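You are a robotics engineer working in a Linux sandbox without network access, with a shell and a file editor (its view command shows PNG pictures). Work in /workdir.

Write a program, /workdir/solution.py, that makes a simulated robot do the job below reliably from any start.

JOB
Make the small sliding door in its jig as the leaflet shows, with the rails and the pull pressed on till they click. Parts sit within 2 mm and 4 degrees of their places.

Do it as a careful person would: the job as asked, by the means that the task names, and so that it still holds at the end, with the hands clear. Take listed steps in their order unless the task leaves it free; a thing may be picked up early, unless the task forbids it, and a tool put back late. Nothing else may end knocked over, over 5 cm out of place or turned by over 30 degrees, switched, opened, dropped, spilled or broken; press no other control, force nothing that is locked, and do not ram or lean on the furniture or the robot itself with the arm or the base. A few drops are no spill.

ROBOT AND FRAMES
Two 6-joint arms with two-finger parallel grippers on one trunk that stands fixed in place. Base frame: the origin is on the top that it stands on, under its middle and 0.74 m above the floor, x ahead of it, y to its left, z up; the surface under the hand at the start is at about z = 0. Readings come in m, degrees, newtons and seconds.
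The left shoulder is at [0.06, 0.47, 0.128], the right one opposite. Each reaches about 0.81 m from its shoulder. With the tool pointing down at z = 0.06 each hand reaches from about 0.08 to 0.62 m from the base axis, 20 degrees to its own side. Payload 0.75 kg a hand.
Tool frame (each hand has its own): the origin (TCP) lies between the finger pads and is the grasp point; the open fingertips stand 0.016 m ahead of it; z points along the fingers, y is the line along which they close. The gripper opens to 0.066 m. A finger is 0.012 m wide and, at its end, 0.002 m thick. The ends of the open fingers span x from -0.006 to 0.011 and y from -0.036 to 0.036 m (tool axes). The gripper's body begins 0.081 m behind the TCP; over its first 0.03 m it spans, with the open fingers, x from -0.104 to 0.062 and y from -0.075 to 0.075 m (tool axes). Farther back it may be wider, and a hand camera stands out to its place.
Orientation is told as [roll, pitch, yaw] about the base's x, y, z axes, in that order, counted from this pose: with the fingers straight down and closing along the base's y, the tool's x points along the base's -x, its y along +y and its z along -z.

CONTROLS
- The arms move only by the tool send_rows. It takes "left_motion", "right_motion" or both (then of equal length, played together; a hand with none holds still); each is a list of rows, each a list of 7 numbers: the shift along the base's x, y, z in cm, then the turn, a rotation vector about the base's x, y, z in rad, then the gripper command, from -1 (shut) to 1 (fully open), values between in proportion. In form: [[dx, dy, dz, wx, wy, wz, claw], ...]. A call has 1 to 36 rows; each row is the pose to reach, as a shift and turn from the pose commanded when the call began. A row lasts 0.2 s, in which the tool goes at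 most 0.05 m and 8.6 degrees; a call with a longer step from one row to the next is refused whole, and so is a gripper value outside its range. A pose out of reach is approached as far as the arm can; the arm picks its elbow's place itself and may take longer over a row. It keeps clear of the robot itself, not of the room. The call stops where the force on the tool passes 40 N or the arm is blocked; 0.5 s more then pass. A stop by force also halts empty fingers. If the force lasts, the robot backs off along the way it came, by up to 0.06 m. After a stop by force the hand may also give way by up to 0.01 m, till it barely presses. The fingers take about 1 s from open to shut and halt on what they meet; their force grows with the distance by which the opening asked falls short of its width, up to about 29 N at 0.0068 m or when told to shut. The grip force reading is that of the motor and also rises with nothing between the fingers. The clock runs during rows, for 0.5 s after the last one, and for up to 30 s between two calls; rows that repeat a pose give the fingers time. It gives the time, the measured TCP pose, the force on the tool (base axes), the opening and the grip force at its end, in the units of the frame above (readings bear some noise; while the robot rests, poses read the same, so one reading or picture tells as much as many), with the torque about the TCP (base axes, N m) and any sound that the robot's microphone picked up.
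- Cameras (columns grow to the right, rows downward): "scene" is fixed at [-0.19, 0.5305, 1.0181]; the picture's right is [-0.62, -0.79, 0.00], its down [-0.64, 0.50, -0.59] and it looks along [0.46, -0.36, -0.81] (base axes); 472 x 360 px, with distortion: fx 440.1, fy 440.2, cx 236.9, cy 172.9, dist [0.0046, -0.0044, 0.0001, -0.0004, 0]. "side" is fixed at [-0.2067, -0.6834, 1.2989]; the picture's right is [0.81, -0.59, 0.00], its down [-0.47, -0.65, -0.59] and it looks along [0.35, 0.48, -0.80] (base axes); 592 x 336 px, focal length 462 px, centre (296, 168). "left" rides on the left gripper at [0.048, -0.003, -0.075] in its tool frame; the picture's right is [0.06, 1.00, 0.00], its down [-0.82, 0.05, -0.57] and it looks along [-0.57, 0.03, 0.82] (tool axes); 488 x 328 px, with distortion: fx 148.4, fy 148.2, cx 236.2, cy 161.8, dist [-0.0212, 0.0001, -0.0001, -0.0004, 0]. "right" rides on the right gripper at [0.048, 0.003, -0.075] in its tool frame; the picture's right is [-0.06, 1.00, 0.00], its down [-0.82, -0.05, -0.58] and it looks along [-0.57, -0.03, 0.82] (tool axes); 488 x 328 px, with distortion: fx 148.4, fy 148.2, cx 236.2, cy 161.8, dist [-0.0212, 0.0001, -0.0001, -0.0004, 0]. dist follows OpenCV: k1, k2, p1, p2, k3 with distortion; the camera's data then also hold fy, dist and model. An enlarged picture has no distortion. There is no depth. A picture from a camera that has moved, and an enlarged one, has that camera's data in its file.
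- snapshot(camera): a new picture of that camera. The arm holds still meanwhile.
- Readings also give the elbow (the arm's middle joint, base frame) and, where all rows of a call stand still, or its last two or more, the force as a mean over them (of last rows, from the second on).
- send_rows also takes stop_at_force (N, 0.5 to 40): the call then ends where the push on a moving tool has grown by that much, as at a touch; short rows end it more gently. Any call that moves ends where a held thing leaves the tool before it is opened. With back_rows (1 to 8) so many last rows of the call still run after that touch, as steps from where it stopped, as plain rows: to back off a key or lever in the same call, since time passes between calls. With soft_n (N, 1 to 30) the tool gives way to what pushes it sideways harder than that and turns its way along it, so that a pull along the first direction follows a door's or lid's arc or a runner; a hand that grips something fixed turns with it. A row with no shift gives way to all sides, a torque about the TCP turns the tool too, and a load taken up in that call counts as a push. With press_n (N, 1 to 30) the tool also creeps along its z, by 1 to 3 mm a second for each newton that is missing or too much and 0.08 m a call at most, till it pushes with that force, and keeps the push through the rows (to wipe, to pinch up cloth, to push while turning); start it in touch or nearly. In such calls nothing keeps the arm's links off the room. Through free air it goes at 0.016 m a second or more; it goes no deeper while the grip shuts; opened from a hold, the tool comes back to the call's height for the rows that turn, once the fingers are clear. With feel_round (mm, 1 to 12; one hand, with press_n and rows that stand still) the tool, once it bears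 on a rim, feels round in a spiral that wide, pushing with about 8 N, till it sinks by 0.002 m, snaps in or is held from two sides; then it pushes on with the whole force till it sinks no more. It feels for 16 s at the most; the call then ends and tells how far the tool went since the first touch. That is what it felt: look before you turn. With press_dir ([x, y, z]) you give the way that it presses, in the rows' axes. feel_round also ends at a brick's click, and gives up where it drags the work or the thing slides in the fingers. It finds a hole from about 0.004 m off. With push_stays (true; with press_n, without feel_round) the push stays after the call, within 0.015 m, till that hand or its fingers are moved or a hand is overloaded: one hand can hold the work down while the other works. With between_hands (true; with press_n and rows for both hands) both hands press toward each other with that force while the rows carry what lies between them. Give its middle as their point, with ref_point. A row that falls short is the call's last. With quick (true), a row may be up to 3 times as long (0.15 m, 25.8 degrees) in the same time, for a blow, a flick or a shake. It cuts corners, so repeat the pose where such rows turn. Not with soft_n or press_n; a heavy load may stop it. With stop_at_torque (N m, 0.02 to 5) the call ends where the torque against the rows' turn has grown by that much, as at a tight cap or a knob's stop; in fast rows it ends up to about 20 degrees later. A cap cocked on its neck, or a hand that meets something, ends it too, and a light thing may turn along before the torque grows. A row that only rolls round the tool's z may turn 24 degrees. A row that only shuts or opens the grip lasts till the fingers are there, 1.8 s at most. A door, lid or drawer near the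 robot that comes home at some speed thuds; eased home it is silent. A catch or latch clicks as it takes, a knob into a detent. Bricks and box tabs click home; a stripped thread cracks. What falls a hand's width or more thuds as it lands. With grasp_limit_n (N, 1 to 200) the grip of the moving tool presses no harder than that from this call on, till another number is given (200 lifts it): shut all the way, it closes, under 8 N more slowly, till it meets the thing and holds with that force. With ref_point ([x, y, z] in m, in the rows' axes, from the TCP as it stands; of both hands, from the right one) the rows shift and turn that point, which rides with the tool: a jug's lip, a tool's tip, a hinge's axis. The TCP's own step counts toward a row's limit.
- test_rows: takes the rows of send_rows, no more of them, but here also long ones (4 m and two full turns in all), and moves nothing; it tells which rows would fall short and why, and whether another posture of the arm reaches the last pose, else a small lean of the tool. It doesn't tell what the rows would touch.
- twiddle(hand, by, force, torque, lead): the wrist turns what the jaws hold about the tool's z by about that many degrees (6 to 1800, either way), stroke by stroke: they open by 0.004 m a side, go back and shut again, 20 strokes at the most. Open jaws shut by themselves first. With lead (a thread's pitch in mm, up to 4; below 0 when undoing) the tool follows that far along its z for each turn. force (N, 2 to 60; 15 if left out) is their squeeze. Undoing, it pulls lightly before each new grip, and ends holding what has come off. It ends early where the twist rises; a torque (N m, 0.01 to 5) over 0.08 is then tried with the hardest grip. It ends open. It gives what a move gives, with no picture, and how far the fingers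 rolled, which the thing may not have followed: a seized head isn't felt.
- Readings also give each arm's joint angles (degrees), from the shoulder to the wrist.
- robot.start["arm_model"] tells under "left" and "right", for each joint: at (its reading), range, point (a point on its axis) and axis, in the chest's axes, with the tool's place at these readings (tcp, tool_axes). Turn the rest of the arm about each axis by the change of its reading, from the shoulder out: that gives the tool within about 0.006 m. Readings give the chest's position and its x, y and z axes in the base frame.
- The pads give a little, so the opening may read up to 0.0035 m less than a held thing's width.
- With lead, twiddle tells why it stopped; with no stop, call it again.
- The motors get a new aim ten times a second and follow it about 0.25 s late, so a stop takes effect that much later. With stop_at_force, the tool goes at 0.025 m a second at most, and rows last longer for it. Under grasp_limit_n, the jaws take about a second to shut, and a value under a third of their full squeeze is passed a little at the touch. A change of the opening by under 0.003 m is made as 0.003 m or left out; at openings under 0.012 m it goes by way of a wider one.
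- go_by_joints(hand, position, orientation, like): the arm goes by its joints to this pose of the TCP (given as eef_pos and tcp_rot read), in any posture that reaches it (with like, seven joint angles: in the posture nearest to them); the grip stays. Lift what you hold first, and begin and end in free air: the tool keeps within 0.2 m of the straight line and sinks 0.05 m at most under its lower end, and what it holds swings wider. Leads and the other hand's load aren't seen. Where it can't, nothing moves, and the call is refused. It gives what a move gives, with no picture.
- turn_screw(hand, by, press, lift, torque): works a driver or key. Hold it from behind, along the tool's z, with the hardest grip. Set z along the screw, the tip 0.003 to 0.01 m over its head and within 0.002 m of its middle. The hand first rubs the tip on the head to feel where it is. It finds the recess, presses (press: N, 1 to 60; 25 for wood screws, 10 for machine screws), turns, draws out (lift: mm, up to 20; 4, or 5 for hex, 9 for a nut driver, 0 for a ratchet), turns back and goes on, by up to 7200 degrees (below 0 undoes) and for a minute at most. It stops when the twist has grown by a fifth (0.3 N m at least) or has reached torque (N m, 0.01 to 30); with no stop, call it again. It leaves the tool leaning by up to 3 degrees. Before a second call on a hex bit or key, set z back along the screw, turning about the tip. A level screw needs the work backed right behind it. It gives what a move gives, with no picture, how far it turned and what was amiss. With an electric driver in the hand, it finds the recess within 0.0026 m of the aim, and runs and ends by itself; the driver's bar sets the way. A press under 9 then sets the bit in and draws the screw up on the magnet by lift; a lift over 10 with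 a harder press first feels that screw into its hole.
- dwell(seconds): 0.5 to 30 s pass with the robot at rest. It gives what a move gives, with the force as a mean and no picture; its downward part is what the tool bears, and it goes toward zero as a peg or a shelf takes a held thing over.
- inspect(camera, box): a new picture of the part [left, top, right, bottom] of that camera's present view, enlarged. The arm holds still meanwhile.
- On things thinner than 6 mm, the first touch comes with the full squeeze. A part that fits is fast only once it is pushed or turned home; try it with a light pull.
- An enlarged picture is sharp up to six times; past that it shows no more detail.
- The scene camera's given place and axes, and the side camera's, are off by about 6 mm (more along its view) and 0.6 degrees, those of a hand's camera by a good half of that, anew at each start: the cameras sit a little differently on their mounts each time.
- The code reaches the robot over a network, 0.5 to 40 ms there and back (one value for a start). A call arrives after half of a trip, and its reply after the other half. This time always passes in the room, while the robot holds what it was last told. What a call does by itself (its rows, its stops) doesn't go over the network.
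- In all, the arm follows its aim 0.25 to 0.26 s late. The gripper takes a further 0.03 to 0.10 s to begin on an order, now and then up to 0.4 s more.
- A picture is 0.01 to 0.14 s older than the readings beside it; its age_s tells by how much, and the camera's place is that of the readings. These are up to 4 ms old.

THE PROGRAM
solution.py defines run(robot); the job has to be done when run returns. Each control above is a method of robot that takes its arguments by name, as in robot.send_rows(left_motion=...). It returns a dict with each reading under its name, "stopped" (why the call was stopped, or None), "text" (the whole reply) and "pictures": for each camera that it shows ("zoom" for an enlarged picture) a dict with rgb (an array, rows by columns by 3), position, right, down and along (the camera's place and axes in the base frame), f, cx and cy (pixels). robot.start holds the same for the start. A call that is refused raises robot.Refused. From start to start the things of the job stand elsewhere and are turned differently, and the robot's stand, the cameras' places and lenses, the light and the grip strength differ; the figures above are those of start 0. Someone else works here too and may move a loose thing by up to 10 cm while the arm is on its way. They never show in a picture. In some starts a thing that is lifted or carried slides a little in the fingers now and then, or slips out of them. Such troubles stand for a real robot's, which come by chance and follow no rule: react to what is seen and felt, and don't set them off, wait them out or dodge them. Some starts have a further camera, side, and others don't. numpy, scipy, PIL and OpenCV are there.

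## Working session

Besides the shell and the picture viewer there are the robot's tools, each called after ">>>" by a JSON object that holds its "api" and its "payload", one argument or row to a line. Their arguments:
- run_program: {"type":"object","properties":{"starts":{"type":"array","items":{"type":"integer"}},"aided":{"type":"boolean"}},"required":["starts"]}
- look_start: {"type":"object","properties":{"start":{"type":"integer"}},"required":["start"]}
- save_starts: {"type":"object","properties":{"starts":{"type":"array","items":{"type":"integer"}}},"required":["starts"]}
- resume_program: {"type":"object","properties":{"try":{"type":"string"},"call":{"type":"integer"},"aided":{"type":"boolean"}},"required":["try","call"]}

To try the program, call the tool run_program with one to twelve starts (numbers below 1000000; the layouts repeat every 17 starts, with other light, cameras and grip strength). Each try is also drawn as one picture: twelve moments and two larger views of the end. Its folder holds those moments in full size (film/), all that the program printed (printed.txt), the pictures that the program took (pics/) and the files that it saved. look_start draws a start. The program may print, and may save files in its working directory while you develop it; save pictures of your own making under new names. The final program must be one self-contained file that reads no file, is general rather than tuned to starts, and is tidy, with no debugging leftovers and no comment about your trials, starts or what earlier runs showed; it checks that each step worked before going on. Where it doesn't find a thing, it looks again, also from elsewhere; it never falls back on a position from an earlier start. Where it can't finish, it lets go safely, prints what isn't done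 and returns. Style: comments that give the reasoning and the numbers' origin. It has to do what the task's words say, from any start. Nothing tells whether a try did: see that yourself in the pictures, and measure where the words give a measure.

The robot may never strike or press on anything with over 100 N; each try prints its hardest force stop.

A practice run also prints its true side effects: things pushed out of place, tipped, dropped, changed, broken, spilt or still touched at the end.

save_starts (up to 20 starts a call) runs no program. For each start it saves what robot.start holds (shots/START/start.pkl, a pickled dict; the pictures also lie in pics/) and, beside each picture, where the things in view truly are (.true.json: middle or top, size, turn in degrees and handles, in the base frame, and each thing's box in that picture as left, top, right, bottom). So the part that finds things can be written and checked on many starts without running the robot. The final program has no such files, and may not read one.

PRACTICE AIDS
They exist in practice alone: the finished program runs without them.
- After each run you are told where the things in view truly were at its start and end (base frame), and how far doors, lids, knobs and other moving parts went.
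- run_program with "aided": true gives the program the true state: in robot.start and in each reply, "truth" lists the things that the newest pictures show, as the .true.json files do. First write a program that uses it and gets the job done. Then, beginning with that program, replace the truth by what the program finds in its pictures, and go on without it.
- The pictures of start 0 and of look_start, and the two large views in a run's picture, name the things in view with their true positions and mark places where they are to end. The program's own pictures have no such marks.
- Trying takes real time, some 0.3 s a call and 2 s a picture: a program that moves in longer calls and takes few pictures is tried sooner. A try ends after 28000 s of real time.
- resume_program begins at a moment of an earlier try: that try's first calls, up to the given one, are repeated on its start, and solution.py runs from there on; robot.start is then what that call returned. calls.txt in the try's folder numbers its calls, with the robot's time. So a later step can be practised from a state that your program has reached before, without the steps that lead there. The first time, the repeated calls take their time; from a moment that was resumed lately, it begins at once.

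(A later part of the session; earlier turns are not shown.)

```bash
cd /workdir/dev; ls; wc -l p*.py; cat build.sh; cat p2_shapes.py
```

```text
arm0.py
arm1.py
base.py
build.sh
chain0.py
door0.py
door1.py
doorhist.py
ed.py
exp.py
f1.py
f2.py
fine.py
fing.py
fing2.py
fing3.py
geo0.py
heldhist.py
j1.py
j2.py
jt.py
lay.py
leaf.py
logs.py
mapchk.py
mkresume.py
mp.py
old
one.py
p1_vision.py
p2_shapes.py
p3_belief.py
p4_arm.py
p5_job.py
pegs.py
pl.py
plot.py
rec.py
rec2.py
refit.py
replay.py
res.py
stiff.py
tr.py
v.py
v1.py
v2.py
z.py
zchk.py
zz.py
  303 p1_vision.py
  244 p2_shapes.py
  166 p3_belief.py
  285 p4_arm.py
  553 p5_job.py
   13 pegs.py
   17 pl.py
   12 plot.py
 1593 total
#!/bin/bash
cd /workdir/dev
if [ "$1" = final ]; then cat p[1-9]_*.py | grep -v '#DEV' > ../solution.py; else cat p[1-9]_*.py $1 rec2.py > ../solution.py; fi
python -m py_compile ../solution.py && wc -l ../solution.py


# ---------------------------------------------------------------- the things of the job
# All sizes are in metres, measured on the parts. The door's frame lies on the table under the core's middle,
# x along the door toward the pull's hole. A part's frame lies in the middle of its underside, x along it.

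JIG = np.array([0.166, 0.0878, 0.013])  # half length, half width, top
CORE = np.array([0.150, 0.0718, 0.018])
POCKET_GAP = 2 * MM  # the dark joint between the jig's top and the core, which can shift by this much
LOOSE = 0.4 * MM  # the play of a strip in the recess
SHADE = 0.8 * MM  # a hard shadow can be as black as a rail, and then moves its outline by about twice this
RECESS_Z = 0.014
HOLE_X, HOLE_R = 0.0951, 0.0124
PEG_HEIGHT = 7 * MM
LEAFLET = np.array([0.195, 0.42, 0.265])  # depth, width and height of its easel, which tips over at a touch

# Colour mixes for Edge. Gloss turns black lacquer grey or even white, so "not black" is lighter or more colourful.
RED, GREEN = (1, 0, 0, 0, 0), (0, 1, 0, 0, 0)
NOT_BLACK = ((0, 0, 0, 1, -0.5), (0, 0, 0, 0.9, -1))
NOT_BRASS = ((1, -1.3, 0.9, 0, 0), (-0.25, 0, 1, 0, 0))
WOOD, NOT_WOOD = (1, 0, -1, 0, 0), (-0.3, 0, 1, 0, 0)


def circle():
    angle = np.linspace(0, 2 * np.pi, 200)
    return np.c_[np.cos(angle), np.sin(angle), 0 * angle]


def sides(size):
    """Name, outward normal and points of the four upper edges of a block (half length, half width, top)."""
    for axis, name in enumerate(("end", "side")):
        for sign in (-1, 1):
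            out, along = sign * np.eye(3)[axis], np.eye(3)[1 - axis] * size
            middle = (out + (0, 0, 1)) * size
            yield name, out, line(middle - along, middle + along)


COLD = float(__import__('os').environ.get('COLD', 1))
class Rail:
    period = np.pi  # it fits either way round
    opening = 0.042
    tip_z = 2.5 * MM  # height of the fingertips over the underside in the grip
    rest_z = 0.0
    tilt = (2, 6)
    nearly = 3 * MM

    def __init__(self, name, length, travel, grips):
        self.name, self.size, self.travel, self.grips = name, np.array([length / 2, 0.010, 0.012]), travel, grips

    def edges(self, eye):
        """The outline only: black faces can't be told from each other."""
        return [Edge(name, points - (0, 0, self.size[2] * ((eye - points[0]) @ out > 0)), out, NOT_BLACK, 0.1)
                for name, out, points in sides(self.size)]

    @staticmethod
    def likeness(r, g, b):
        """Dark or, under gloss, colder than the table; but not blue."""
        dark, cold = (0.8 - np.maximum(r, g)) / 0.3, (b / (r + 0.01) - 1.1) / 0.15
        return np.minimum(np.maximum(dark, COLD * cold), (0.7 - np.abs(b - r)) / 0.3)


class Strip:
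    period = 2 * np.pi
    opening = 0.066
    tip_z = -3 * MM
    rest_z = 0.016  # it waits on a block
    size = np.array([0.1345, 0.028, 0.004])
    travel = 0.004
    grips = (0, -0.015, 0.015, -0.03, 0.03)
    nearly = 8 * MM
    tilt = (6, 4)

    def __init__(self, name, hue, mix, notch_side):
        self.name, self.hue, self.mix, self.notch_side = name, hue, mix, notch_side

    def edges(self, eye):
        found = []
        for name, out, points in sides(self.size):
            pieces = [points]
            if out[1] == self.notch_side:
                pieces = [points[points[:, 0] < HOLE_X - 0.016], points[points[:, 0] > HOLE_X + 0.016]]
                arc = circle()[:100] * -self.notch_side
                found.append(HueEdge("notch", arc * HOLE_R + (HOLE_X, *points[0, 1:]), arc, self.mix, 0.1))
            found += [HueEdge(name, piece, -out, self.mix, 0.1) for piece in pieces]
        return found

    def lies_reversed(self, pictures, T):
        """Whether the strip, seen at T, has more of its colour at the notch than at the spot opposite."""
        notch = circle() * 0.005 * (1.4, 0.8, 0) + (HOLE_X, self.notch_side * 0.0225, self.size[2])
        hues = []
        for spot in carry(T, notch), carry(T, notch * (-1, -1, 1)):
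            picture = max(pictures, key=lambda picture: picture.shows(spot).sum())
            colours = picture.colours(picture.project(spot))
            hues.append(np.percentile(colours @ self.hue / (colours.max(1) + 25), 75))
        note('notch', hues=hues)  #DEV
        return hues[0] > hues[1]

    def likeness(self, r, g, b):
        return (self.hue[0] * r + self.hue[1] * g + self.hue[2] * b - 0.15) / 0.3


class Pull:
    name = "pull"
    period = 0  # round
    opening = 0.060
    tip_z = 4.5 * MM
    tilt = (12, 12)
    rest_z = 0.0
    size = np.array([0.020, 0.020, 0.0145])
    travel = boss = 0.011  # the length of the plug under the flange
    cup_r, cup_z, floor_z = 0.0114, 0.0128, 0.0044
    grips = (0,)
    nearly = 6 * MM

    def edges(self, eye):
        out = circle()
        rim = out * self.size + (0, 0, self.boss)
        rim[np.sum((eye - rim) * out, 1) < 0, 2] += 1.8 * MM  # the far outline is where the flange's bevel begins
        found = [Edge("side", rim[i:i + 50], out[i:i + 50], NOT_BRASS, 0.08, 0.3 * MM) for i in range(0, 200, 50)]
        far = carry(flat(0, 0, 0, np.arctan2(eye[0], -eye[1])), out[:100])  # here the cup shows its dark wall
        return found + [Edge("cup", far * self.cup_r + (0, 0, self.cup_z), far, RED, 0.1)]

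    @staticmethod
    def likeness(r, g, b):
        return np.minimum((g - b) / (g + 0.15) / 0.35, (g / (r + 0.02) - 0.55) / 0.15)


BLUE_STRIP = Strip("blue strip", (-1, 0, 1), (-0.75, 0, 1, 0, 0), -1)
RED_STRIP = Strip("red strip", (1, -1, 0), (1, -1.25, 0, 0, 0), 1)
LONG_RAIL = Rail("long rail", 0.300, PEG_HEIGHT, (0.095, 0.107, 0.06, 0.02))
SHORT_RAIL = Rail("short rail", 0.103, 0.012, (0, -0.015, 0.015, -0.03, 0.03))
PULL = Pull()
KINDS = (BLUE_STRIP, RED_STRIP, LONG_RAIL, SHORT_RAIL, PULL)


def bulk(size, T, margin, as_backdrop=False):
    """The box round a block at pose T."""
    return T @ flat(0, 0, size[2] / 2), size * (1, 1, 0.5) + margin, as_backdrop


def corners(kind):
    return kind.size * [(-1, -1, 0), (-1, 1, 0), (1, -1, 0), (1, 1, 0)]


def jig_edges(eye):
    """A flank that faces the eye is shaded wood, between the light top and the table."""
    found = []
    for _, out, top in sides(JIG):
        if (eye - top[0]) @ out > 0:
            found += [Edge("jig", top, -out, RED, 0.08, LOOSE), Edge("jig", top * (1, 1, 0), out, NOT_WOOD, 0.1, SHADE)]
        else:
            found.append(Edge("jig", top, -out, WOOD, 0.08, LOOSE))
    pocket = sides(np.r_[CORE[:2] + POCKET_GAP, JIG[2]])
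    return found + [Edge("jig", top, out, RED, 0.15, LOOSE) for _, out, top in pocket if (eye - top[0]) @ out > 0]


def core_edges():
    """The core is paler than the jig and than its own flanks and hole."""
    hole = Edge("hole", circle() * HOLE_R + (HOLE_X, 0, RECESS_Z), circle(), GREEN, 0.06)
    return [hole] + [Edge("core", top, -out, GREEN, 0.06) for _, out, top in sides(CORE)]


# ---------------------------------------------------------------- finding things on the table

class TableMap:
    """The table from above, pieced together from pictures; colours are relative to the table's own."""

    CELL = 3 * MM
    LOW, HIGH = np.array([-0.06, -0.63]), np.array([0.66, 0.63])  # the table top

    def __init__(self, views):
        x, y = (np.arange(low, high, self.CELL) for low, high in zip(self.LOW, self.HIGH))
        self.points = np.stack(np.meshgrid(x, y, [RECESS_Z]), -1)[:, :, 0].astype(np.float32)
        self.taken, total, weights = [], 0.0, 1e-9
        for picture, camera in views:
            seen = carry(inv(camera), self.points)
            shown, colours = picture.shows(seen), picture.colours(picture.project(seen))
            weight = shown / np.sum(seen ** 2, -1) ** 2  # near views are sharper and less slanted
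            colours = np.log(np.maximum(colours, 10))  # so that gloss in one view doesn't outweigh the others
            total, weights = total + weight[..., None] * (colours - np.median(colours[shown], 0)), weights + weight
        self.colours = np.exp(np.moveaxis(total, -1, 0) / weights)

    def parts(self, kind, fitted, obstacles):
        """Poses, best first, of rectangles that look like this kind of part all along and unlike it all round."""
        def score(bands, a, b):
            around = 1.5 * np.maximum(*bands(3, 2 * b + 6, a + 4, 1)) + np.maximum(*bands(1.6 * a, 3, b + 3.5, 0))
            return np.minimum(*bands(0.9 * a, 1.6 * b, a / 2, 1)) - 0.7 * around

        image = np.clip(kind.likeness(*self.colours), 0, 1)
        for other, T in fitted + self.taken:
            if type(other) is type(kind):
                image[np.all(np.abs(carry(inv(T), self.points))[..., :2] < other.size[:2] + 0.008, -1)] = 0
        # Neither the robot nor a drawing on the leaflet is a part.
        return self.search(image, kind.size, score, 0.25, free=obstacles.distance(self.points) > 0.01)

    def jigs(self):
        """Glare can make the core as light as the table, but the jig's frame stays more orange than either."""
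        def score(bands, a, b):
            frame = [*bands(5, 2 * b, a - 2, 1), *bands(2 * a, 5, b - 2, 0)]
            return np.mean(frame, 0) + np.min(frame, 0)

        red, _, blue = self.colours
        orange = np.clip(1 - blue / (red + 0.01), -0.2, 0.3) * (red > 0.7)
        return self.search(np.clip((orange - cv2.blur(orange, (21, 21))) / 0.06, -0.3, 1), JIG, score, 0.2)

    def leaflet(self):
        """The pose of the leaflet's lower edge, x pointing behind it: there the table gives way to colder paper.

        It stands beyond the work and faces the robot.
        """
        def score(bands, a, b):
            return np.subtract(*bands(2 * a, 7, 4, 0))

        red, _, blue = self.colours
        paper = np.clip((blue / (red + 0.01) - 1.08) / 0.12, 0, 1)
        paper *= np.clip((self.HIGH[0] - self.points[..., 0]) / 0.1, 0, 1)  # the table's border is no such edge
        self.paper = paper  #DEV
        found = self.search(paper, np.array([LEAFLET[1] / 2, 0.02]), score, 0.25, (50 * DEG, 130 * DEG))[:1]
        return [T @ flat(0, 0, 0, -np.pi / 2) for _, T in found]

    def search(self, image, size, score, least, yaws=(0, np.pi), free=True):
        """The peaks of a score over place and yaw; bands() gives it the means of a pair of opposite patches."""
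        def bands(length, width, offset, axis):
            mean = cv2.blur(turned, (int(length) | 1, int(width) | 1))
            return np.roll(mean, round(offset), axis), np.roll(mean, -round(offset), axis)

        a, b = size[:2] / self.CELL
        shape, span = image.shape[::-1], int(np.hypot(*image.shape))
        best, best_yaw = np.zeros(image.shape), np.zeros(image.shape)
        for yaw in np.linspace(*yaws, int(min(60, 2 * a)), endpoint=False):
            turn = cv2.getRotationMatrix2D((shape[0] / 2, shape[1] / 2), yaw / DEG, 1)
            turn[:, 2] += (span - np.array(shape)) / 2
            turned = cv2.warpAffine(image.astype(np.float32), turn, (span, span))
            scores = cv2.warpAffine(score(bands, a, b), turn, shape, flags=cv2.WARP_INVERSE_MAP)
            best_yaw[scores > best] = yaw
            best = np.maximum(best, scores * free)
        found = []
        while best.max() > least and len(found) < 5:
            row, col = np.unravel_index(best.argmax(), best.shape)
            yaw = best_yaw[row, col]
            found.append((best[row, col], flat(*(self.LOW + self.CELL * np.array([col, row])), 0, yaw)))
            covered = cv2.boxPoints(((float(col), float(row)), (3 * a, 3 * b), float(yaw / DEG)))
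            cv2.fillPoly(best, [covered.astype(np.int32)], 0)
        return found
```

```bash
cd /workdir/dev; cat p5_job.py
```

```text
# ---------------------------------------------------------------- the job

# The leaflet's steps, each with the places of its parts in the door's frame.
STEPS = [(BLUE_STRIP, [flat(0, 0.0282, RECESS_Z)]),
         (RED_STRIP, [flat(0, -0.0282, RECESS_Z)]),
         (LONG_RAIL, [flat(0, y, CORE[2]) for y in (-0.0618, 0.0618)]),
         (SHORT_RAIL, [flat(x, 0, CORE[2], np.pi / 2) for x in (-0.140, 0.140)]),
         (PULL, [flat(HOLE_X, 0, CORE[2] - PULL.boss)])]
# Fingertips (x, y, z), heading and lean of the left hand for pictures that together cover its half of the table.
OVERVIEWS = [(0.25, 0.08, 0.30, 0, 0), (0.30, 0.15, 0.28, -90, 0), (0.32, 0.50, 0.30, -90, 0),
             (0.24, 0.30, 0.27, 0, 18), (0.30, 0.30, 0.30, 0, -20)]
HOVER = 0.04  # height of the last look; lower down, the part's own shadow merges with its outline
ASKEW = spread([2, 2, 3], [3, 1.5, 1])  # how a part may lie that was let go in its place
HOPELESS = 60  # the cost of a plan that is some 5 cm out of reach or would strike something
TRIES = 8  # for each part

Plan = namedtuple("Plan", "cost arm grip goal direct")


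class Part:
    """The part that is being worked on. Its pose is kept in the base frame or, while it is held, in the tool's."""

    def __init__(self, belief, kind, T, cov):
        self.belief, self.kind = belief, kind
        self.rest(T, cov)

    def rest(self, T, cov, holder=None):
        self.anchor, self.holder = T, holder
        self.belief.renew("part", self.about_grip(cov))

    def reverse(self):
        """Swaps the part's ends."""
        self.anchor = self.anchor @ flat(0, 0, 0, np.pi)
        self.belief.scale("part", np.array([-1, -1, 1, -1, -1, 1]))

    def about_grip(self, cov):
        """A held part turns about the fingertips, a lying one about its middle."""
        lever = adjoint(pose(carry(inv(self.anchor), TIP))) if self.holder else np.eye(6)
        return lever @ cov @ lever.T

    def where(self, mean):
        T = self.anchor @ from_vec(mean["part"])
        return self.holder.now.tool(mean) @ T if self.holder else T

    @property
    def pose(self):
        return self.where(self.belief.mean)

    @property
    def held(self):
        return self.anchor @ from_vec(self.belief.mean["part"])


def lying_flat(mm, degrees):
    """The spread of a part on a level surface. That gives its height far better than any picture does."""
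    return spread([mm, mm, 0.2], [0.15, 0.15, degrees])


class Job:
    def __init__(self, robot):
        self.belief, self.obstacles = Belief(), Obstacles()
        self.arms = [Arm(robot, side, self.belief, self.obstacles) for side in ("right", "left")]
        self.anchor = None  # the jig's pose as first found
        self.table = None  # the map of the table, for as long as it can be trusted
        self.fitted = []  # (kind, place) of the parts that are on the door
        self.origin, self.place = None, None  # where the present part was picked up, and where it is to go
        self.setbacks = dict.fromkeys(KINDS, 0)
        self.variety = np.random.default_rng(0)

    def jig_at(self, mean):
        return self.anchor @ from_vec(mean["jig"])

    def door_at(self, mean):
        return self.jig_at(mean) @ from_vec(mean["core"])

    @property
    def door(self):
        return self.door_at(self.belief.mean)

    def off(self, part, goal):
        return to_vec(inv(self.door @ goal) @ part.pose)

    def on_door(self, kind, T):
        spine = carry(inv(self.door) @ T, line((-kind.size[0], 0, 0), (kind.size[0], 0, 0)))
        return np.all(np.abs(spine[:, :2]) < JIG[:2], 1).any()

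    def use(self, arm):
        for other in self.arms:
            if other is not arm:
                other.park()

    # ---- seeing

    def see(self, arm, pictures, where, model, share, surprise=None):
        """Fits a body's edges and takes the fit into the belief, if at least that share of the edges is found.

        surprise names a block and a spread: what may have moved unforeseen if the body isn't where it was expected.
        """
        def seen(mean):
            return inv(arm.now.camera(mean)) @ where(mean)

        def fitted():
            expected, cov = self.belief.predict(seen, names)
            return Fit(pictures, model, expected, 2 * cov)

        names = arm.names + [name for name in ("jig", "core", "part") if name in self.belief.mean]
        fit, before = fitted(), self.belief.cov.copy()
        first = fit.share()  #DEV
        if surprise and fit.share() < 0.88:
            self.belief.loosen(*surprise)
            other = fitted()
            if other.share() > max(share, fit.share() + 0.1):
                fit = other
            else:
                self.belief.cov = before
        note('fit', fit=fit, what=where.__name__, good=fit.share() >= share and first == fit.share(), share=(first, fit.share()), d=to_vec(inv(seen(self.belief.mean)) @ fit.T) * U)  #DEV
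        if fit.share() < share:
            return None
        self.belief.update(seen, names, fit)
        return fit

    def see_door(self, arm, pictures, part=None):
        """Fits the door with its jig, so that their edges aren't mixed up; the jig alone then shows the core's shift."""
        def model(eye):
            jig = inv(from_vec(self.belief.mean["core"]))
            edges = core_edges() + [edge.moved(jig, "jig", 0.8 * MM) for edge in jig_edges(eye)]
            for number, (kind, place) in enumerate(self.fitted):
                for edge in kind.edges(carry(inv(place), eye)):
                    edge = edge.moved(place, str(number), LOOSE if isinstance(kind, Strip) else 0.2 * MM)
                    middle = edge.points.mean(0)
                    # Of a rail only the outer top edges stand out; the others lie in shadow or against the joint.
                    if isinstance(kind, Strip) or (middle[2] > CORE[2] + MM and any(np.abs(middle[:2]) > CORE[:2] - MM)):
                        edges.append(edge)
            return edges, boxes

        boxes = {str(number): bulk(kind.size, place, MM) for number, (kind, place) in enumerate(self.fitted)}
        if part:
            boxes["part"] = bulk(part.kind.size, inv(self.door) @ part.pose, 1.5 * MM)
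        fit = self.see(arm, pictures, self.door_at, model, 0.45, ((arm.side, "play"), spread(3, 1)))
        boxes["core"] = bulk(CORE, np.eye(4), 0)
        if fit:
            self.see(arm, pictures, self.jig_at, lambda eye: (jig_edges(eye), boxes), 0.6)
        return fit

    def see_part(self, arm, pictures, part, surprise=lying_flat(8, 3)):
        black = isinstance(part.kind, Rail)

        def model(eye):
            edges = part.kind.edges(eye)
            if black and not part.holder:
                edges = [edge.moved(np.eye(4), edge.name, SHADE) for edge in edges]
            rails = [bulk(kind.size, inv(part.pose) @ self.door @ place, MM, as_backdrop=black)
                     for kind, place in self.fitted if isinstance(kind, Rail)]
            return edges, dict(enumerate(rails))

        return self.see(arm, pictures, part.where, model, 0.5, ("part", part.about_grip(surprise)))

    def find_door(self, arm, picture):
        """Finds the jig in one overview; the pull's hole tells which end is which."""
        for _, T in TableMap([(picture, arm.camera)]).jigs()[:2]:
            fits = [Fit([picture], lambda eye: (jig_edges(eye) + core_edges(), {}),
                        inv(arm.camera) @ T @ flat(0, 0, 0, turn), spread([6, 6, 12], 3)) for turn in (0, np.pi)]
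            fit = max(fits, key=lambda fit: fit.share("hole"))
            if fit.share() > 0.45 and fit.hit.sum() > 50 and fit.share("hole") > 0.5:
                T = arm.camera @ fit.T
                self.anchor = flat(*T[:2, 3], 0, yaw_of(T))
                self.belief.renew("jig", spread([50, 50, 0], [0, 0, 10]))
                self.belief.renew("core", spread([1, 1, 0], [0, 0, 0.4]))
                self.belief.update(lambda mean: inv(arm.now.camera(mean)) @ self.jig_at(mean), arm.names + ["jig"], fit)
                return

    def survey(self):
        """Maps the table with both hands' cameras. Seeing the jig from all these postures calibrates the arms."""
        views, first = [], self.anchor is None
        for arm in self.arms:
            self.use(arm)
            for number, (x, y, z, heading, lean) in enumerate(OVERVIEWS):
                arm.travel(hand_pose((x, y * arm.chain.sign, z), heading * DEG * arm.chain.sign, lean * DEG))
                if first and number in (0, 3):
                    arm.find_fingers()
                picture = arm.picture()
                if self.anchor is None:
                    self.find_door(arm, picture)
                else:
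                    self.see_door(arm, [picture])
                views.append((picture, arm.now))
        if self.anchor is None:
            raise Trouble("the jig wasn't found")
        self.table = TableMap([(picture, posture.camera(self.belief.mean)) for picture, posture in views])
        self.obstacles.leaflets = self.table.leaflet() or self.obstacles.leaflets
        note('leaflet', at=[to_vec(T) * U for T in self.obstacles.leaflets], door=to_vec(self.door) * U); keep_map(self.table)  #DEV

    def look(self, arm, part, heading, aside):
        """Looks at a lying part from above the end that is behind the hand, or from as near there as the arm gets."""
        options = []
        for back, up, share in itertools.product((0, -0.04, -0.08, 0.04), (0, 0.04), (1, 0.5)):
            tip = (-max(0.01, part.kind.size[0] - 0.06) - back, aside * share, 0.085 + up)
            tool = flat(*part.pose[:3, 3], heading) @ hand_pose(tip, 0)
            cost = (abs(back) + up) / 0.05 - share + self.strain(arm, arm.reachable(tool), FULL_STRETCH)
            options.append((cost, tool))
        self.use(arm)
        arm.travel(min(options, key=lambda option: option[0])[1])
        pictures = arm.pictures()
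        if self.on_door(part.kind, part.pose):
            self.see_door(arm, pictures, part)
        return pictures

    def view(self, arm, part, heading, twice=False):
        """Measures a lying part. Two looks from either side also tell how high and how level it lies."""
        pictures, surprise = self.look(arm, part, heading, -0.055 * twice), lying_flat(8, 3)
        if twice:
            camera = inv(self.door) @ arm.camera
            later = self.look(arm, part, heading, 0.055)
            for picture in pictures:
                picture.since = inv(self.door @ camera) @ arm.camera
            pictures, surprise = pictures + later, spread(8, [*part.kind.tilt, 3])
        fit = self.see_part(arm, pictures, part, surprise)
        if twice: note('lies', kind=part.kind.name, at=to_vec(inv(self.door) @ part.pose) * U)  #DEV
        if not fit or (part.kind.period and fit.share("end") < 0.3):
            raise Trouble(f"the {part.kind.name} isn't where it was expected")
        return pictures, fit.T

    def locate(self, kind, places):
        """The next part of this kind, confirmed and measured from close by."""
        found = self.table.parts(kind, [(other, self.door @ place) for other, place in self.fitted], self.obstacles)
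        note('seen', kind=kind.name, at=[np.r_[score * 100, to_vec(T)[[0, 1, 5]] * U[[0, 1, 5]]] for score, T in found])  #DEV
        found = [raised(T, CORE[2] if self.on_door(kind, T) else kind.rest_z) for _, T in found]
        # Of the likeliest ones, one that lies loose on the door goes first, since it is in the way.
        found[:len(places)] = sorted(found[:len(places)],
                                     key=lambda T: (not self.on_door(kind, T), self.plans(kind, T, places)[0].cost))
        for T in found:
            plan = self.plans(kind, T, places)[0]
            if plan.cost > HOPELESS:
                continue
            part = Part(self.belief, kind, T, lying_flat(9, 4))
            may_have_fallen = self.on_door(kind, T) or self.setbacks[kind] > 0
            try:
                pictures, seen = self.view(plan.arm, part, heading_of(T @ plan.grip), twice=may_have_fallen)
            except Trouble:
                continue
            if isinstance(kind, Strip) and kind.lies_reversed(pictures, seen):
                part.reverse()
            self.table.taken.append((kind, T))
            return part
        raise Trouble(f"no {kind.name} was found within reach")

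    def sight(self, arm, part, door=True):
        """Measures how a part sits in the fingers, and where the door is under it."""
        pictures = arm.pictures()
        self.belief.loosen("part", part.about_grip(spread([0.3, 0.05, 1], [0.2, 1, 0.05])))
        # Between the pads a part can only slide and pivot in their plane.
        if not self.see_part(arm, pictures, part, spread([4, 0.3, 4], [1, 5, 0.3])):
            raise Trouble(f"the {part.kind.name} isn't in the fingers as it should be")
        note('held', tip=carry(inv(part.held), TIP) * 1000, turn=to_vec(DOWN @ part.held)[3:] / DEG)  #DEV
        if door and not self.see_door(arm, pictures, part):
            raise Trouble("the door can't be made out")

    # ---- planning

    def strain(self, arm, tool, stretch):
        """A cost that sets in beyond this stretch, beyond 140 degrees of roll, or within 25 mm of an obstacle."""
        over = [(arm.chain.stretch(tool) - stretch) / 0.02, (abs(arm.chain.roll(tool)) - 140 * DEG) / (20 * DEG),
                (0.025 - self.obstacles.room([tool], HAND_BALLS)[0]) / 0.02]
        return 3 * np.sum(np.maximum(over, 0) ** 3)

    def destination(self, kind, T, arm, grip, places):
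        """The best goal for a part taken from pose T with this grip.

        Where this arm or this grip won't do for its place, it is laid on the middle of the door, within reach of both.
        """
        tip, lean = carry(grip, TIP), np.arccos(min(1, -grip[2, 2]))
        # Pressing needs an upright hand, fingertips that don't stand out below, and the near end in the camera's view.
        able = isinstance(kind, Strip) or (lean < 10 * DEG and tip[2] > kind.tip_z - 5 * MM
                                           and kind.size[0] - tip @ grip[:3, 0] < 0.061)
        goals = [(place, True) for place in places if able]
        if not isinstance(kind, Strip):
            midway = np.clip(inv(self.door)[0, 3], -0.06, 0.045) * (kind is not LONG_RAIL)
            goals.append((flat(midway, 0, CORE[2]), False))
        plans = []
        for (place, direct), turn in itertools.product(goals, np.arange(0, 2 * np.pi, kind.period or np.pi / 4)):
            goal = place @ flat(0, 0, 0, turn)
            tool = self.door @ goal @ grip
            swing = abs(arm.chain.roll(tool) - arm.chain.roll(T @ grip)) + abs(arm.chain.roll(tool))
            cost = self.strain(arm, tool, 0.563) if direct else self.strain(arm, tool, 0.575) + 4
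            plans.append(Plan(cost + 0.1 * swing, arm, grip, goal, direct))
        return min(plans, key=lambda plan: plan.cost)

    def plans(self, kind, T, places):
        """The ways to take a part at pose T onto the door, cheapest first. A grip is the tool in the part's frame."""
        headings = np.arange(0, 2 * np.pi, np.pi if kind.period else np.pi / 4)
        plans = []
        for arm, heading, back, lean in itertools.product(self.arms, headings, kind.grips, (0, -15, 15, -30, 30)):
            grip = flat(0, 0, 0, heading) @ hand_pose((-back, 0, kind.tip_z + 0.005 * abs(lean) * DEG), 0, lean * DEG)
            cost = self.strain(arm, T @ grip, 0.575) + abs(back - kind.grips[0]) / 0.03 + abs(lean) / 20
            cost += self.variety.uniform(0, max(0, self.setbacks[kind] - 1))  # what failed twice isn't just repeated
            plan = self.destination(kind, T, arm, grip, places) if cost < HOPELESS else Plan(1, arm, grip, None, False)
            plans.append(plan._replace(cost=plan.cost + cost))
        return sorted(plans, key=lambda plan: plan.cost)

    # ---- doing

    def pick(self, part, arm, grip):
        kind = part.kind
        self.view(arm, part, heading_of(part.pose @ grip))
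        arm.travel(raised(part.pose @ grip, HOVER))
        if not self.see_part(arm, arm.pictures(), part):
            raise Trouble(f"the {kind.name} has moved")
        arm.grip(kind.opening)
        if not arm.steer(raised(part.pose @ grip, 0.016), within=1.5 * MM):
            raise Trouble(f"the hand can't get over the {kind.name}")
        arm.steer(part.pose @ grip, within=4 * MM)
        held = inv(arm.tool) @ part.pose
        along, _, up, _, pitch, _ = to_vec(grip @ held)
        if kind.tip_z - up > kind.size[2] - MM:
            raise Trouble(f"the fingers can't get down beside the {kind.name}")
        arm.ease()
        arm.grip(0)
        note('gripped', w=arm.now.opening, miss=to_vec(grip @ held) * U, tip=carry(inv(held), TIP) * 1000)  #DEV
        if not -5 * MM < arm.now.opening - 2 * kind.size[1] < 2 * MM:  # the pads give by up to 3.5 mm
            raise Trouble(f"the fingers missed the {kind.name}")
        # The closing fingers centre the part and square it up, so only the errors in their plane remain.
        held = inv(grip) @ pose((along, 0, up), (0, pitch, 0)) if kind.period else shifted(held, (0, -held[1, 3], 0))
        part.rest(held, spread([3 if isinstance(kind, Rail) else 1, 1, 1], [1, 1, 0.5]), arm)
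        arm.load, self.origin = part, part.pose
        arm.rise()
        self.sight(arm, part, door=False)

    def lower(self, part, arm, touch):
        """Brings a held part down to a pose in the door's frame."""
        tool = self.door @ raised(touch, HOVER) @ inv(part.held)
        arm.travel(tool @ pose((-0.02 * (part.kind is PULL), 0, 0)))  # right over it, the pull would hide its hole
        self.sight(arm, part)
        if not arm.steer(arm.over(self.door @ touch, 0.012), part.held):
            raise Trouble(f"the {part.kind.name} can't be brought over its place")
        arm.sink(touch[2, 3] + 0.006, part.held)
        arm.align(self.door @ touch, part.held, part.kind.size[0] * bool(part.kind.period), 0.5 * MM)
        note('hover', d=self.off(part, touch) * U)  #DEV
        arm.sink(touch[2, 3], part.held)
        note('touch', d=self.off(part, touch) * U, push=arm.now.push)  #DEV

    def put(self, part, plan):
        kind, arm, goal = part.kind, plan.arm, plan.goal
        if isinstance(kind, Strip):
            # The fingers find no room in the recess: the strip drops in from just above, a little toward its own wall.
            drop = kind.travel + 2 * MM - min(0, carry(inv(part.held), TIP)[2])
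            above = shifted(goal, (0, -0.6 * MM * kind.notch_side, drop))
            self.lower(part, arm, above)
            arm.align(self.door @ raised(above, self.off(part, above)[2]), part.held, kind.size[0], 0.6 * MM)
        elif not plan.direct:
            self.lower(part, arm, goal)
        elif kind is PULL:
            # The fingers reach under the flange, so they only start the plug in the hole; let go, it drops the rest.
            self.lower(part, arm, raised(goal, kind.travel))
            arm.sink(CORE[2] + MM, pose(TIP))
        else:
            self.insert(part, arm, goal)
        note('down', d=self.off(part, goal) * U, push=arm.now.push, k=arm.clicked)  #DEV
        if plan.direct:
            part.rest(self.door @ raised(goal, kind.travel / 4), ASKEW)
        else:
            part.rest(self.door @ goal, lying_flat(3, 2))
        self.release(arm)

    def insert(self, part, arm, goal):
        """Gets a rail onto its pegs and presses it down as hard as the grip allows."""
        def astray():
            return np.linalg.norm(self.off(part, goal)[:2]) > 4.5 * MM

        def entered():
            return arm.clicked or (self.off(part, goal)[2] < PEG_HEIGHT / 2 and not astray())

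        for _ in range(3):
            self.lower(part, arm, raised(goal, part.kind.travel))
            arm.sink(goal[2, 3] - 0.01, part.held, 12)
            note('light', d=self.off(part, goal) * U, push=arm.now.push, k=arm.clicked)  #DEV
            for _ in range(2):  # a short rail may catch twice: on the long rails and on its pegs
                if not entered() and not astray():
                    arm.feel(3)
                    note('felt', d=self.off(part, goal) * U, push=arm.now.push, k=arm.clicked)  #DEV
            if entered():
                break
            arm.back_off()
        else:
            raise Trouble(f"the {part.kind.name} won't go down into its place")
        # Above 22 N a rail would slide in the fingers. Twisting lets its far end find the second peg.
        for twist in (0, 0.7, -1.4, 2.1, -2.8, 1.4):
            if not arm.clicked:
                arm.bend(np.eye(6)[5] * twist * DEG)
                arm.sink(goal[2, 3] - 0.01, part.held, 22)
                note('twist', d=self.off(part, goal) * U, push=arm.now.push, k=arm.clicked)  #DEV

    def release(self, arm):
        arm.load = None
        arm.ease()
        arm.grip(min(FULL_OPENING, arm.now.opening + 0.014))  # no wider, with other parts close by
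        arm.rise()
        arm.grip(FULL_OPENING)
        if self.anchor is not None:
            self.belief.loosen("core", spread([0.7, 0.7, 0], [0, 0, 0.2]))

    def touch(self, point, yaw):
        """Sets shut fingertips on a point of the door, with the arm that does it most easily."""
        tips, options = pose(TIP), []
        for arm, turn in itertools.product(self.arms, (0, np.pi)):
            tool = hand_pose(point, yaw + turn)
            cost = self.strain(arm, self.door @ tool, 0.54) + 0.1 * abs(arm.chain.roll(self.door @ tool))
            options.append((cost + 0.5 * arm.parked, arm, tool))
        _, arm, tool = min(options, key=lambda option: option[0])
        self.use(arm)
        arm.travel(self.door @ raised(tool, HOVER))
        if not self.see_door(arm, [arm.picture()]):
            raise Trouble("the door can't be made out")
        arm.grip(0)
        if not arm.steer(arm.over(self.door @ tool @ tips, 0.012), tips):
            raise Trouble("the fingertips can't get over the door")
        arm.align(self.door @ tool @ tips, tips, 0, MM)
        arm.sink(RECESS_Z - 0.01, tips)
        return arm

    def withdraw(self, arm):
        arm.back_off()
        self.release(arm)

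    def press(self, part):
        """Presses a part that sits in its place, unless it has clicked already; tells whether it has clicked."""
        if not self.clicked:
            kind, (x, y) = part.kind, (inv(self.door) @ part.pose)[:2, 3]
            arm = self.touch((x, y, CORE[2] + kind.size[2]), yaw_of(self.place) * bool(kind.period))
            # The fingertips stand in the pull's cup. If it has tipped on the hole's rim, they are some 7 mm too high.
            for _ in range(3):
                note('pressed', at=carry(inv(self.door @ self.place) @ arm.tool, TIP) * 1000, push=arm.now.push)  #DEV
                if kind is PULL and carry(arm.tool, TIP)[2] > self.place[2, 3] + kind.floor_z + 4 * MM:
                    arm.feel(6)
                    arm.sink(0, pose(TIP))
                else: break  #DEV
            arm.sink(0, pose(TIP), FIRM)
            note('pressed', at=carry(inv(self.door @ self.place) @ arm.tool, TIP) * 1000, push=arm.now.push, k=arm.clicked)  #DEV
            self.withdraw(arm)
            self.belief.loosen("part", ASKEW)
        return self.clicked

    def settle(self, part):
        """Slides a strip with the fingertips till it lies flat in the recess, along its own wall."""
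        kind, place, outward = part.kind, self.place, -part.kind.notch_side
        for _ in range(6):
            off = carry(inv(self.door @ place) @ part.pose, corners(kind)) - corners(kind)
            note('settle', off=off * 1000)  #DEV
            ends = off.reshape(2, 2, 3).mean(1)
            level = off[:, 2].max() < 2 * MM  # a corner on the recess's rim would be 4 mm high
            if level and np.abs(ends[:, :2]).max() < 1.3 * MM and min(ends[:, 1] * outward) > -0.4 * MM:
                return True
            ways = (0, 0.5 * MM * outward) - ends[:, :2]
            worse = np.abs(ways[:, 1]).argmax()
            x, way = (0.16 * worse - 0.08, ways[worse]) if np.ptp(ways[:, 1]) > 2 * MM else (0, ways.mean(0))
            arm = self.touch(carry(place, (x, 0, kind.size[2] + 0.002)), 0)
            arm.drag(self.door[:3, :2] @ way * (1 + 1.5 * MM / np.linalg.norm(way)))
            heading = heading_of(arm.tool)
            self.withdraw(arm)
            part.rest(part.pose, ASKEW)
            self.view(arm, part, heading, twice=True)
        return False

    def nearly_at(self, part, places):
        for place in places:
            off = inv(self.door @ place) @ part.pose
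            turn = wrap(yaw_of(off), part.kind.period) if part.kind.period else 0
            if np.linalg.norm(off[:2, 3]) + abs(turn) * part.kind.size[0] < part.kind.nearly:
                return place
        return None

    def install(self, kind, places):
        """Brings one part to one of these places; a rail or the pull is there once it has clicked."""
        part = self.locate(kind, places)
        for _ in range(4):
            self.place = self.nearly_at(part, places)
            if self.place is not None and (self.settle(part) if isinstance(kind, Strip) else self.press(part)):
                return
            plans = (plan for plan in self.plans(kind, part.pose, places)[:40] if plan.cost < HOPELESS)
            plan = next((plan for plan in plans if plan.arm.allows(part.pose @ plan.grip)), None)
            if plan is None:
                raise Trouble(f"the {kind.name} lies out of reach")
            note('plan', kind=kind.name, cost=plan.cost, arm=plan.arm.side, at=to_vec(part.pose) * U, grip=to_vec(plan.grip @ DOWN) * U, goal=to_vec(plan.goal)[[0, 1, 5]] * U[[0, 1, 5]], direct=plan.direct)  #DEV
            self.pick(part, plan.arm, plan.grip)
            plan = self.destination(kind, part.pose, plan.arm, inv(part.held), places)
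            self.place = plan.goal
            self.put(part, plan)
            heading = heading_of(plan.arm.tool)
            if plan.direct and not isinstance(kind, Strip) and self.press(part):
                return
            self.view(plan.arm, part, heading, twice=plan.direct)
        raise Trouble(f"the {kind.name} doesn't stay where it is put")

    @property
    def clicked(self):
        return any(arm.clicked for arm in self.arms)

    def let_go(self, arm):
        """Lays a held part back where it was picked up, or failing that straight down, and lifts the hand clear."""
        with suppress(Trouble):
            arm.ease()
            if arm.load:
                arm.travel(raised(self.origin, 0.025) @ inv(arm.load.held))
                arm.steer(self.origin, arm.load.held, 4 * MM)
                arm.load = None
        with suppress(Trouble):
            if arm.load:
                arm.sink(0, pose(TIP))
        with suppress(Trouble):
            if not arm.parked:
                self.release(arm)

    def missing(self):
        """The steps that are left, each with its free places."""
        steps = [(kind, [place for place in places
                         if all(np.linalg.norm((place - done)[:3, 3]) > MM for _, done in self.fitted)])
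                 for kind, places in STEPS]
        return [(kind, places) for kind, places in steps if places]

    def attempt(self, kind, places):
        """One go at the next part. After any trouble the table is mapped anew, since things may have moved."""
        for arm in self.arms:
            arm.clicked = False
        try:
            if self.table is None:
                self.survey()
            self.install(kind, places)
        except Trouble as trouble:
            print(f"Setback: {trouble}.")
            note('TROUBLE', why=trouble)  #DEV
            self.table = None
            for arm in self.arms:
                self.let_go(arm)
            if not self.clicked:
                self.setbacks[kind] += 1
                if kind is RED_STRIP:
                    self.fitted = []  # the blue strip lies loose as yet, so it is checked again
                return
        note('DONE', kind=kind.name)  #DEV
        self.fitted.append((kind, self.place))
        self.setbacks[kind] = 0


def run(robot):
    job = Job(robot)
    while job.missing() and max(job.setbacks.values()) < TRIES:
        job.attempt(*job.missing()[0])
    for arm in job.arms:
        with suppress(Trouble):
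            arm.park()
    left = [kind.name for kind, places in job.missing() for _ in places]
    print("Not done: " + ", ".join(left) + "." if left else "The door is assembled.")
```

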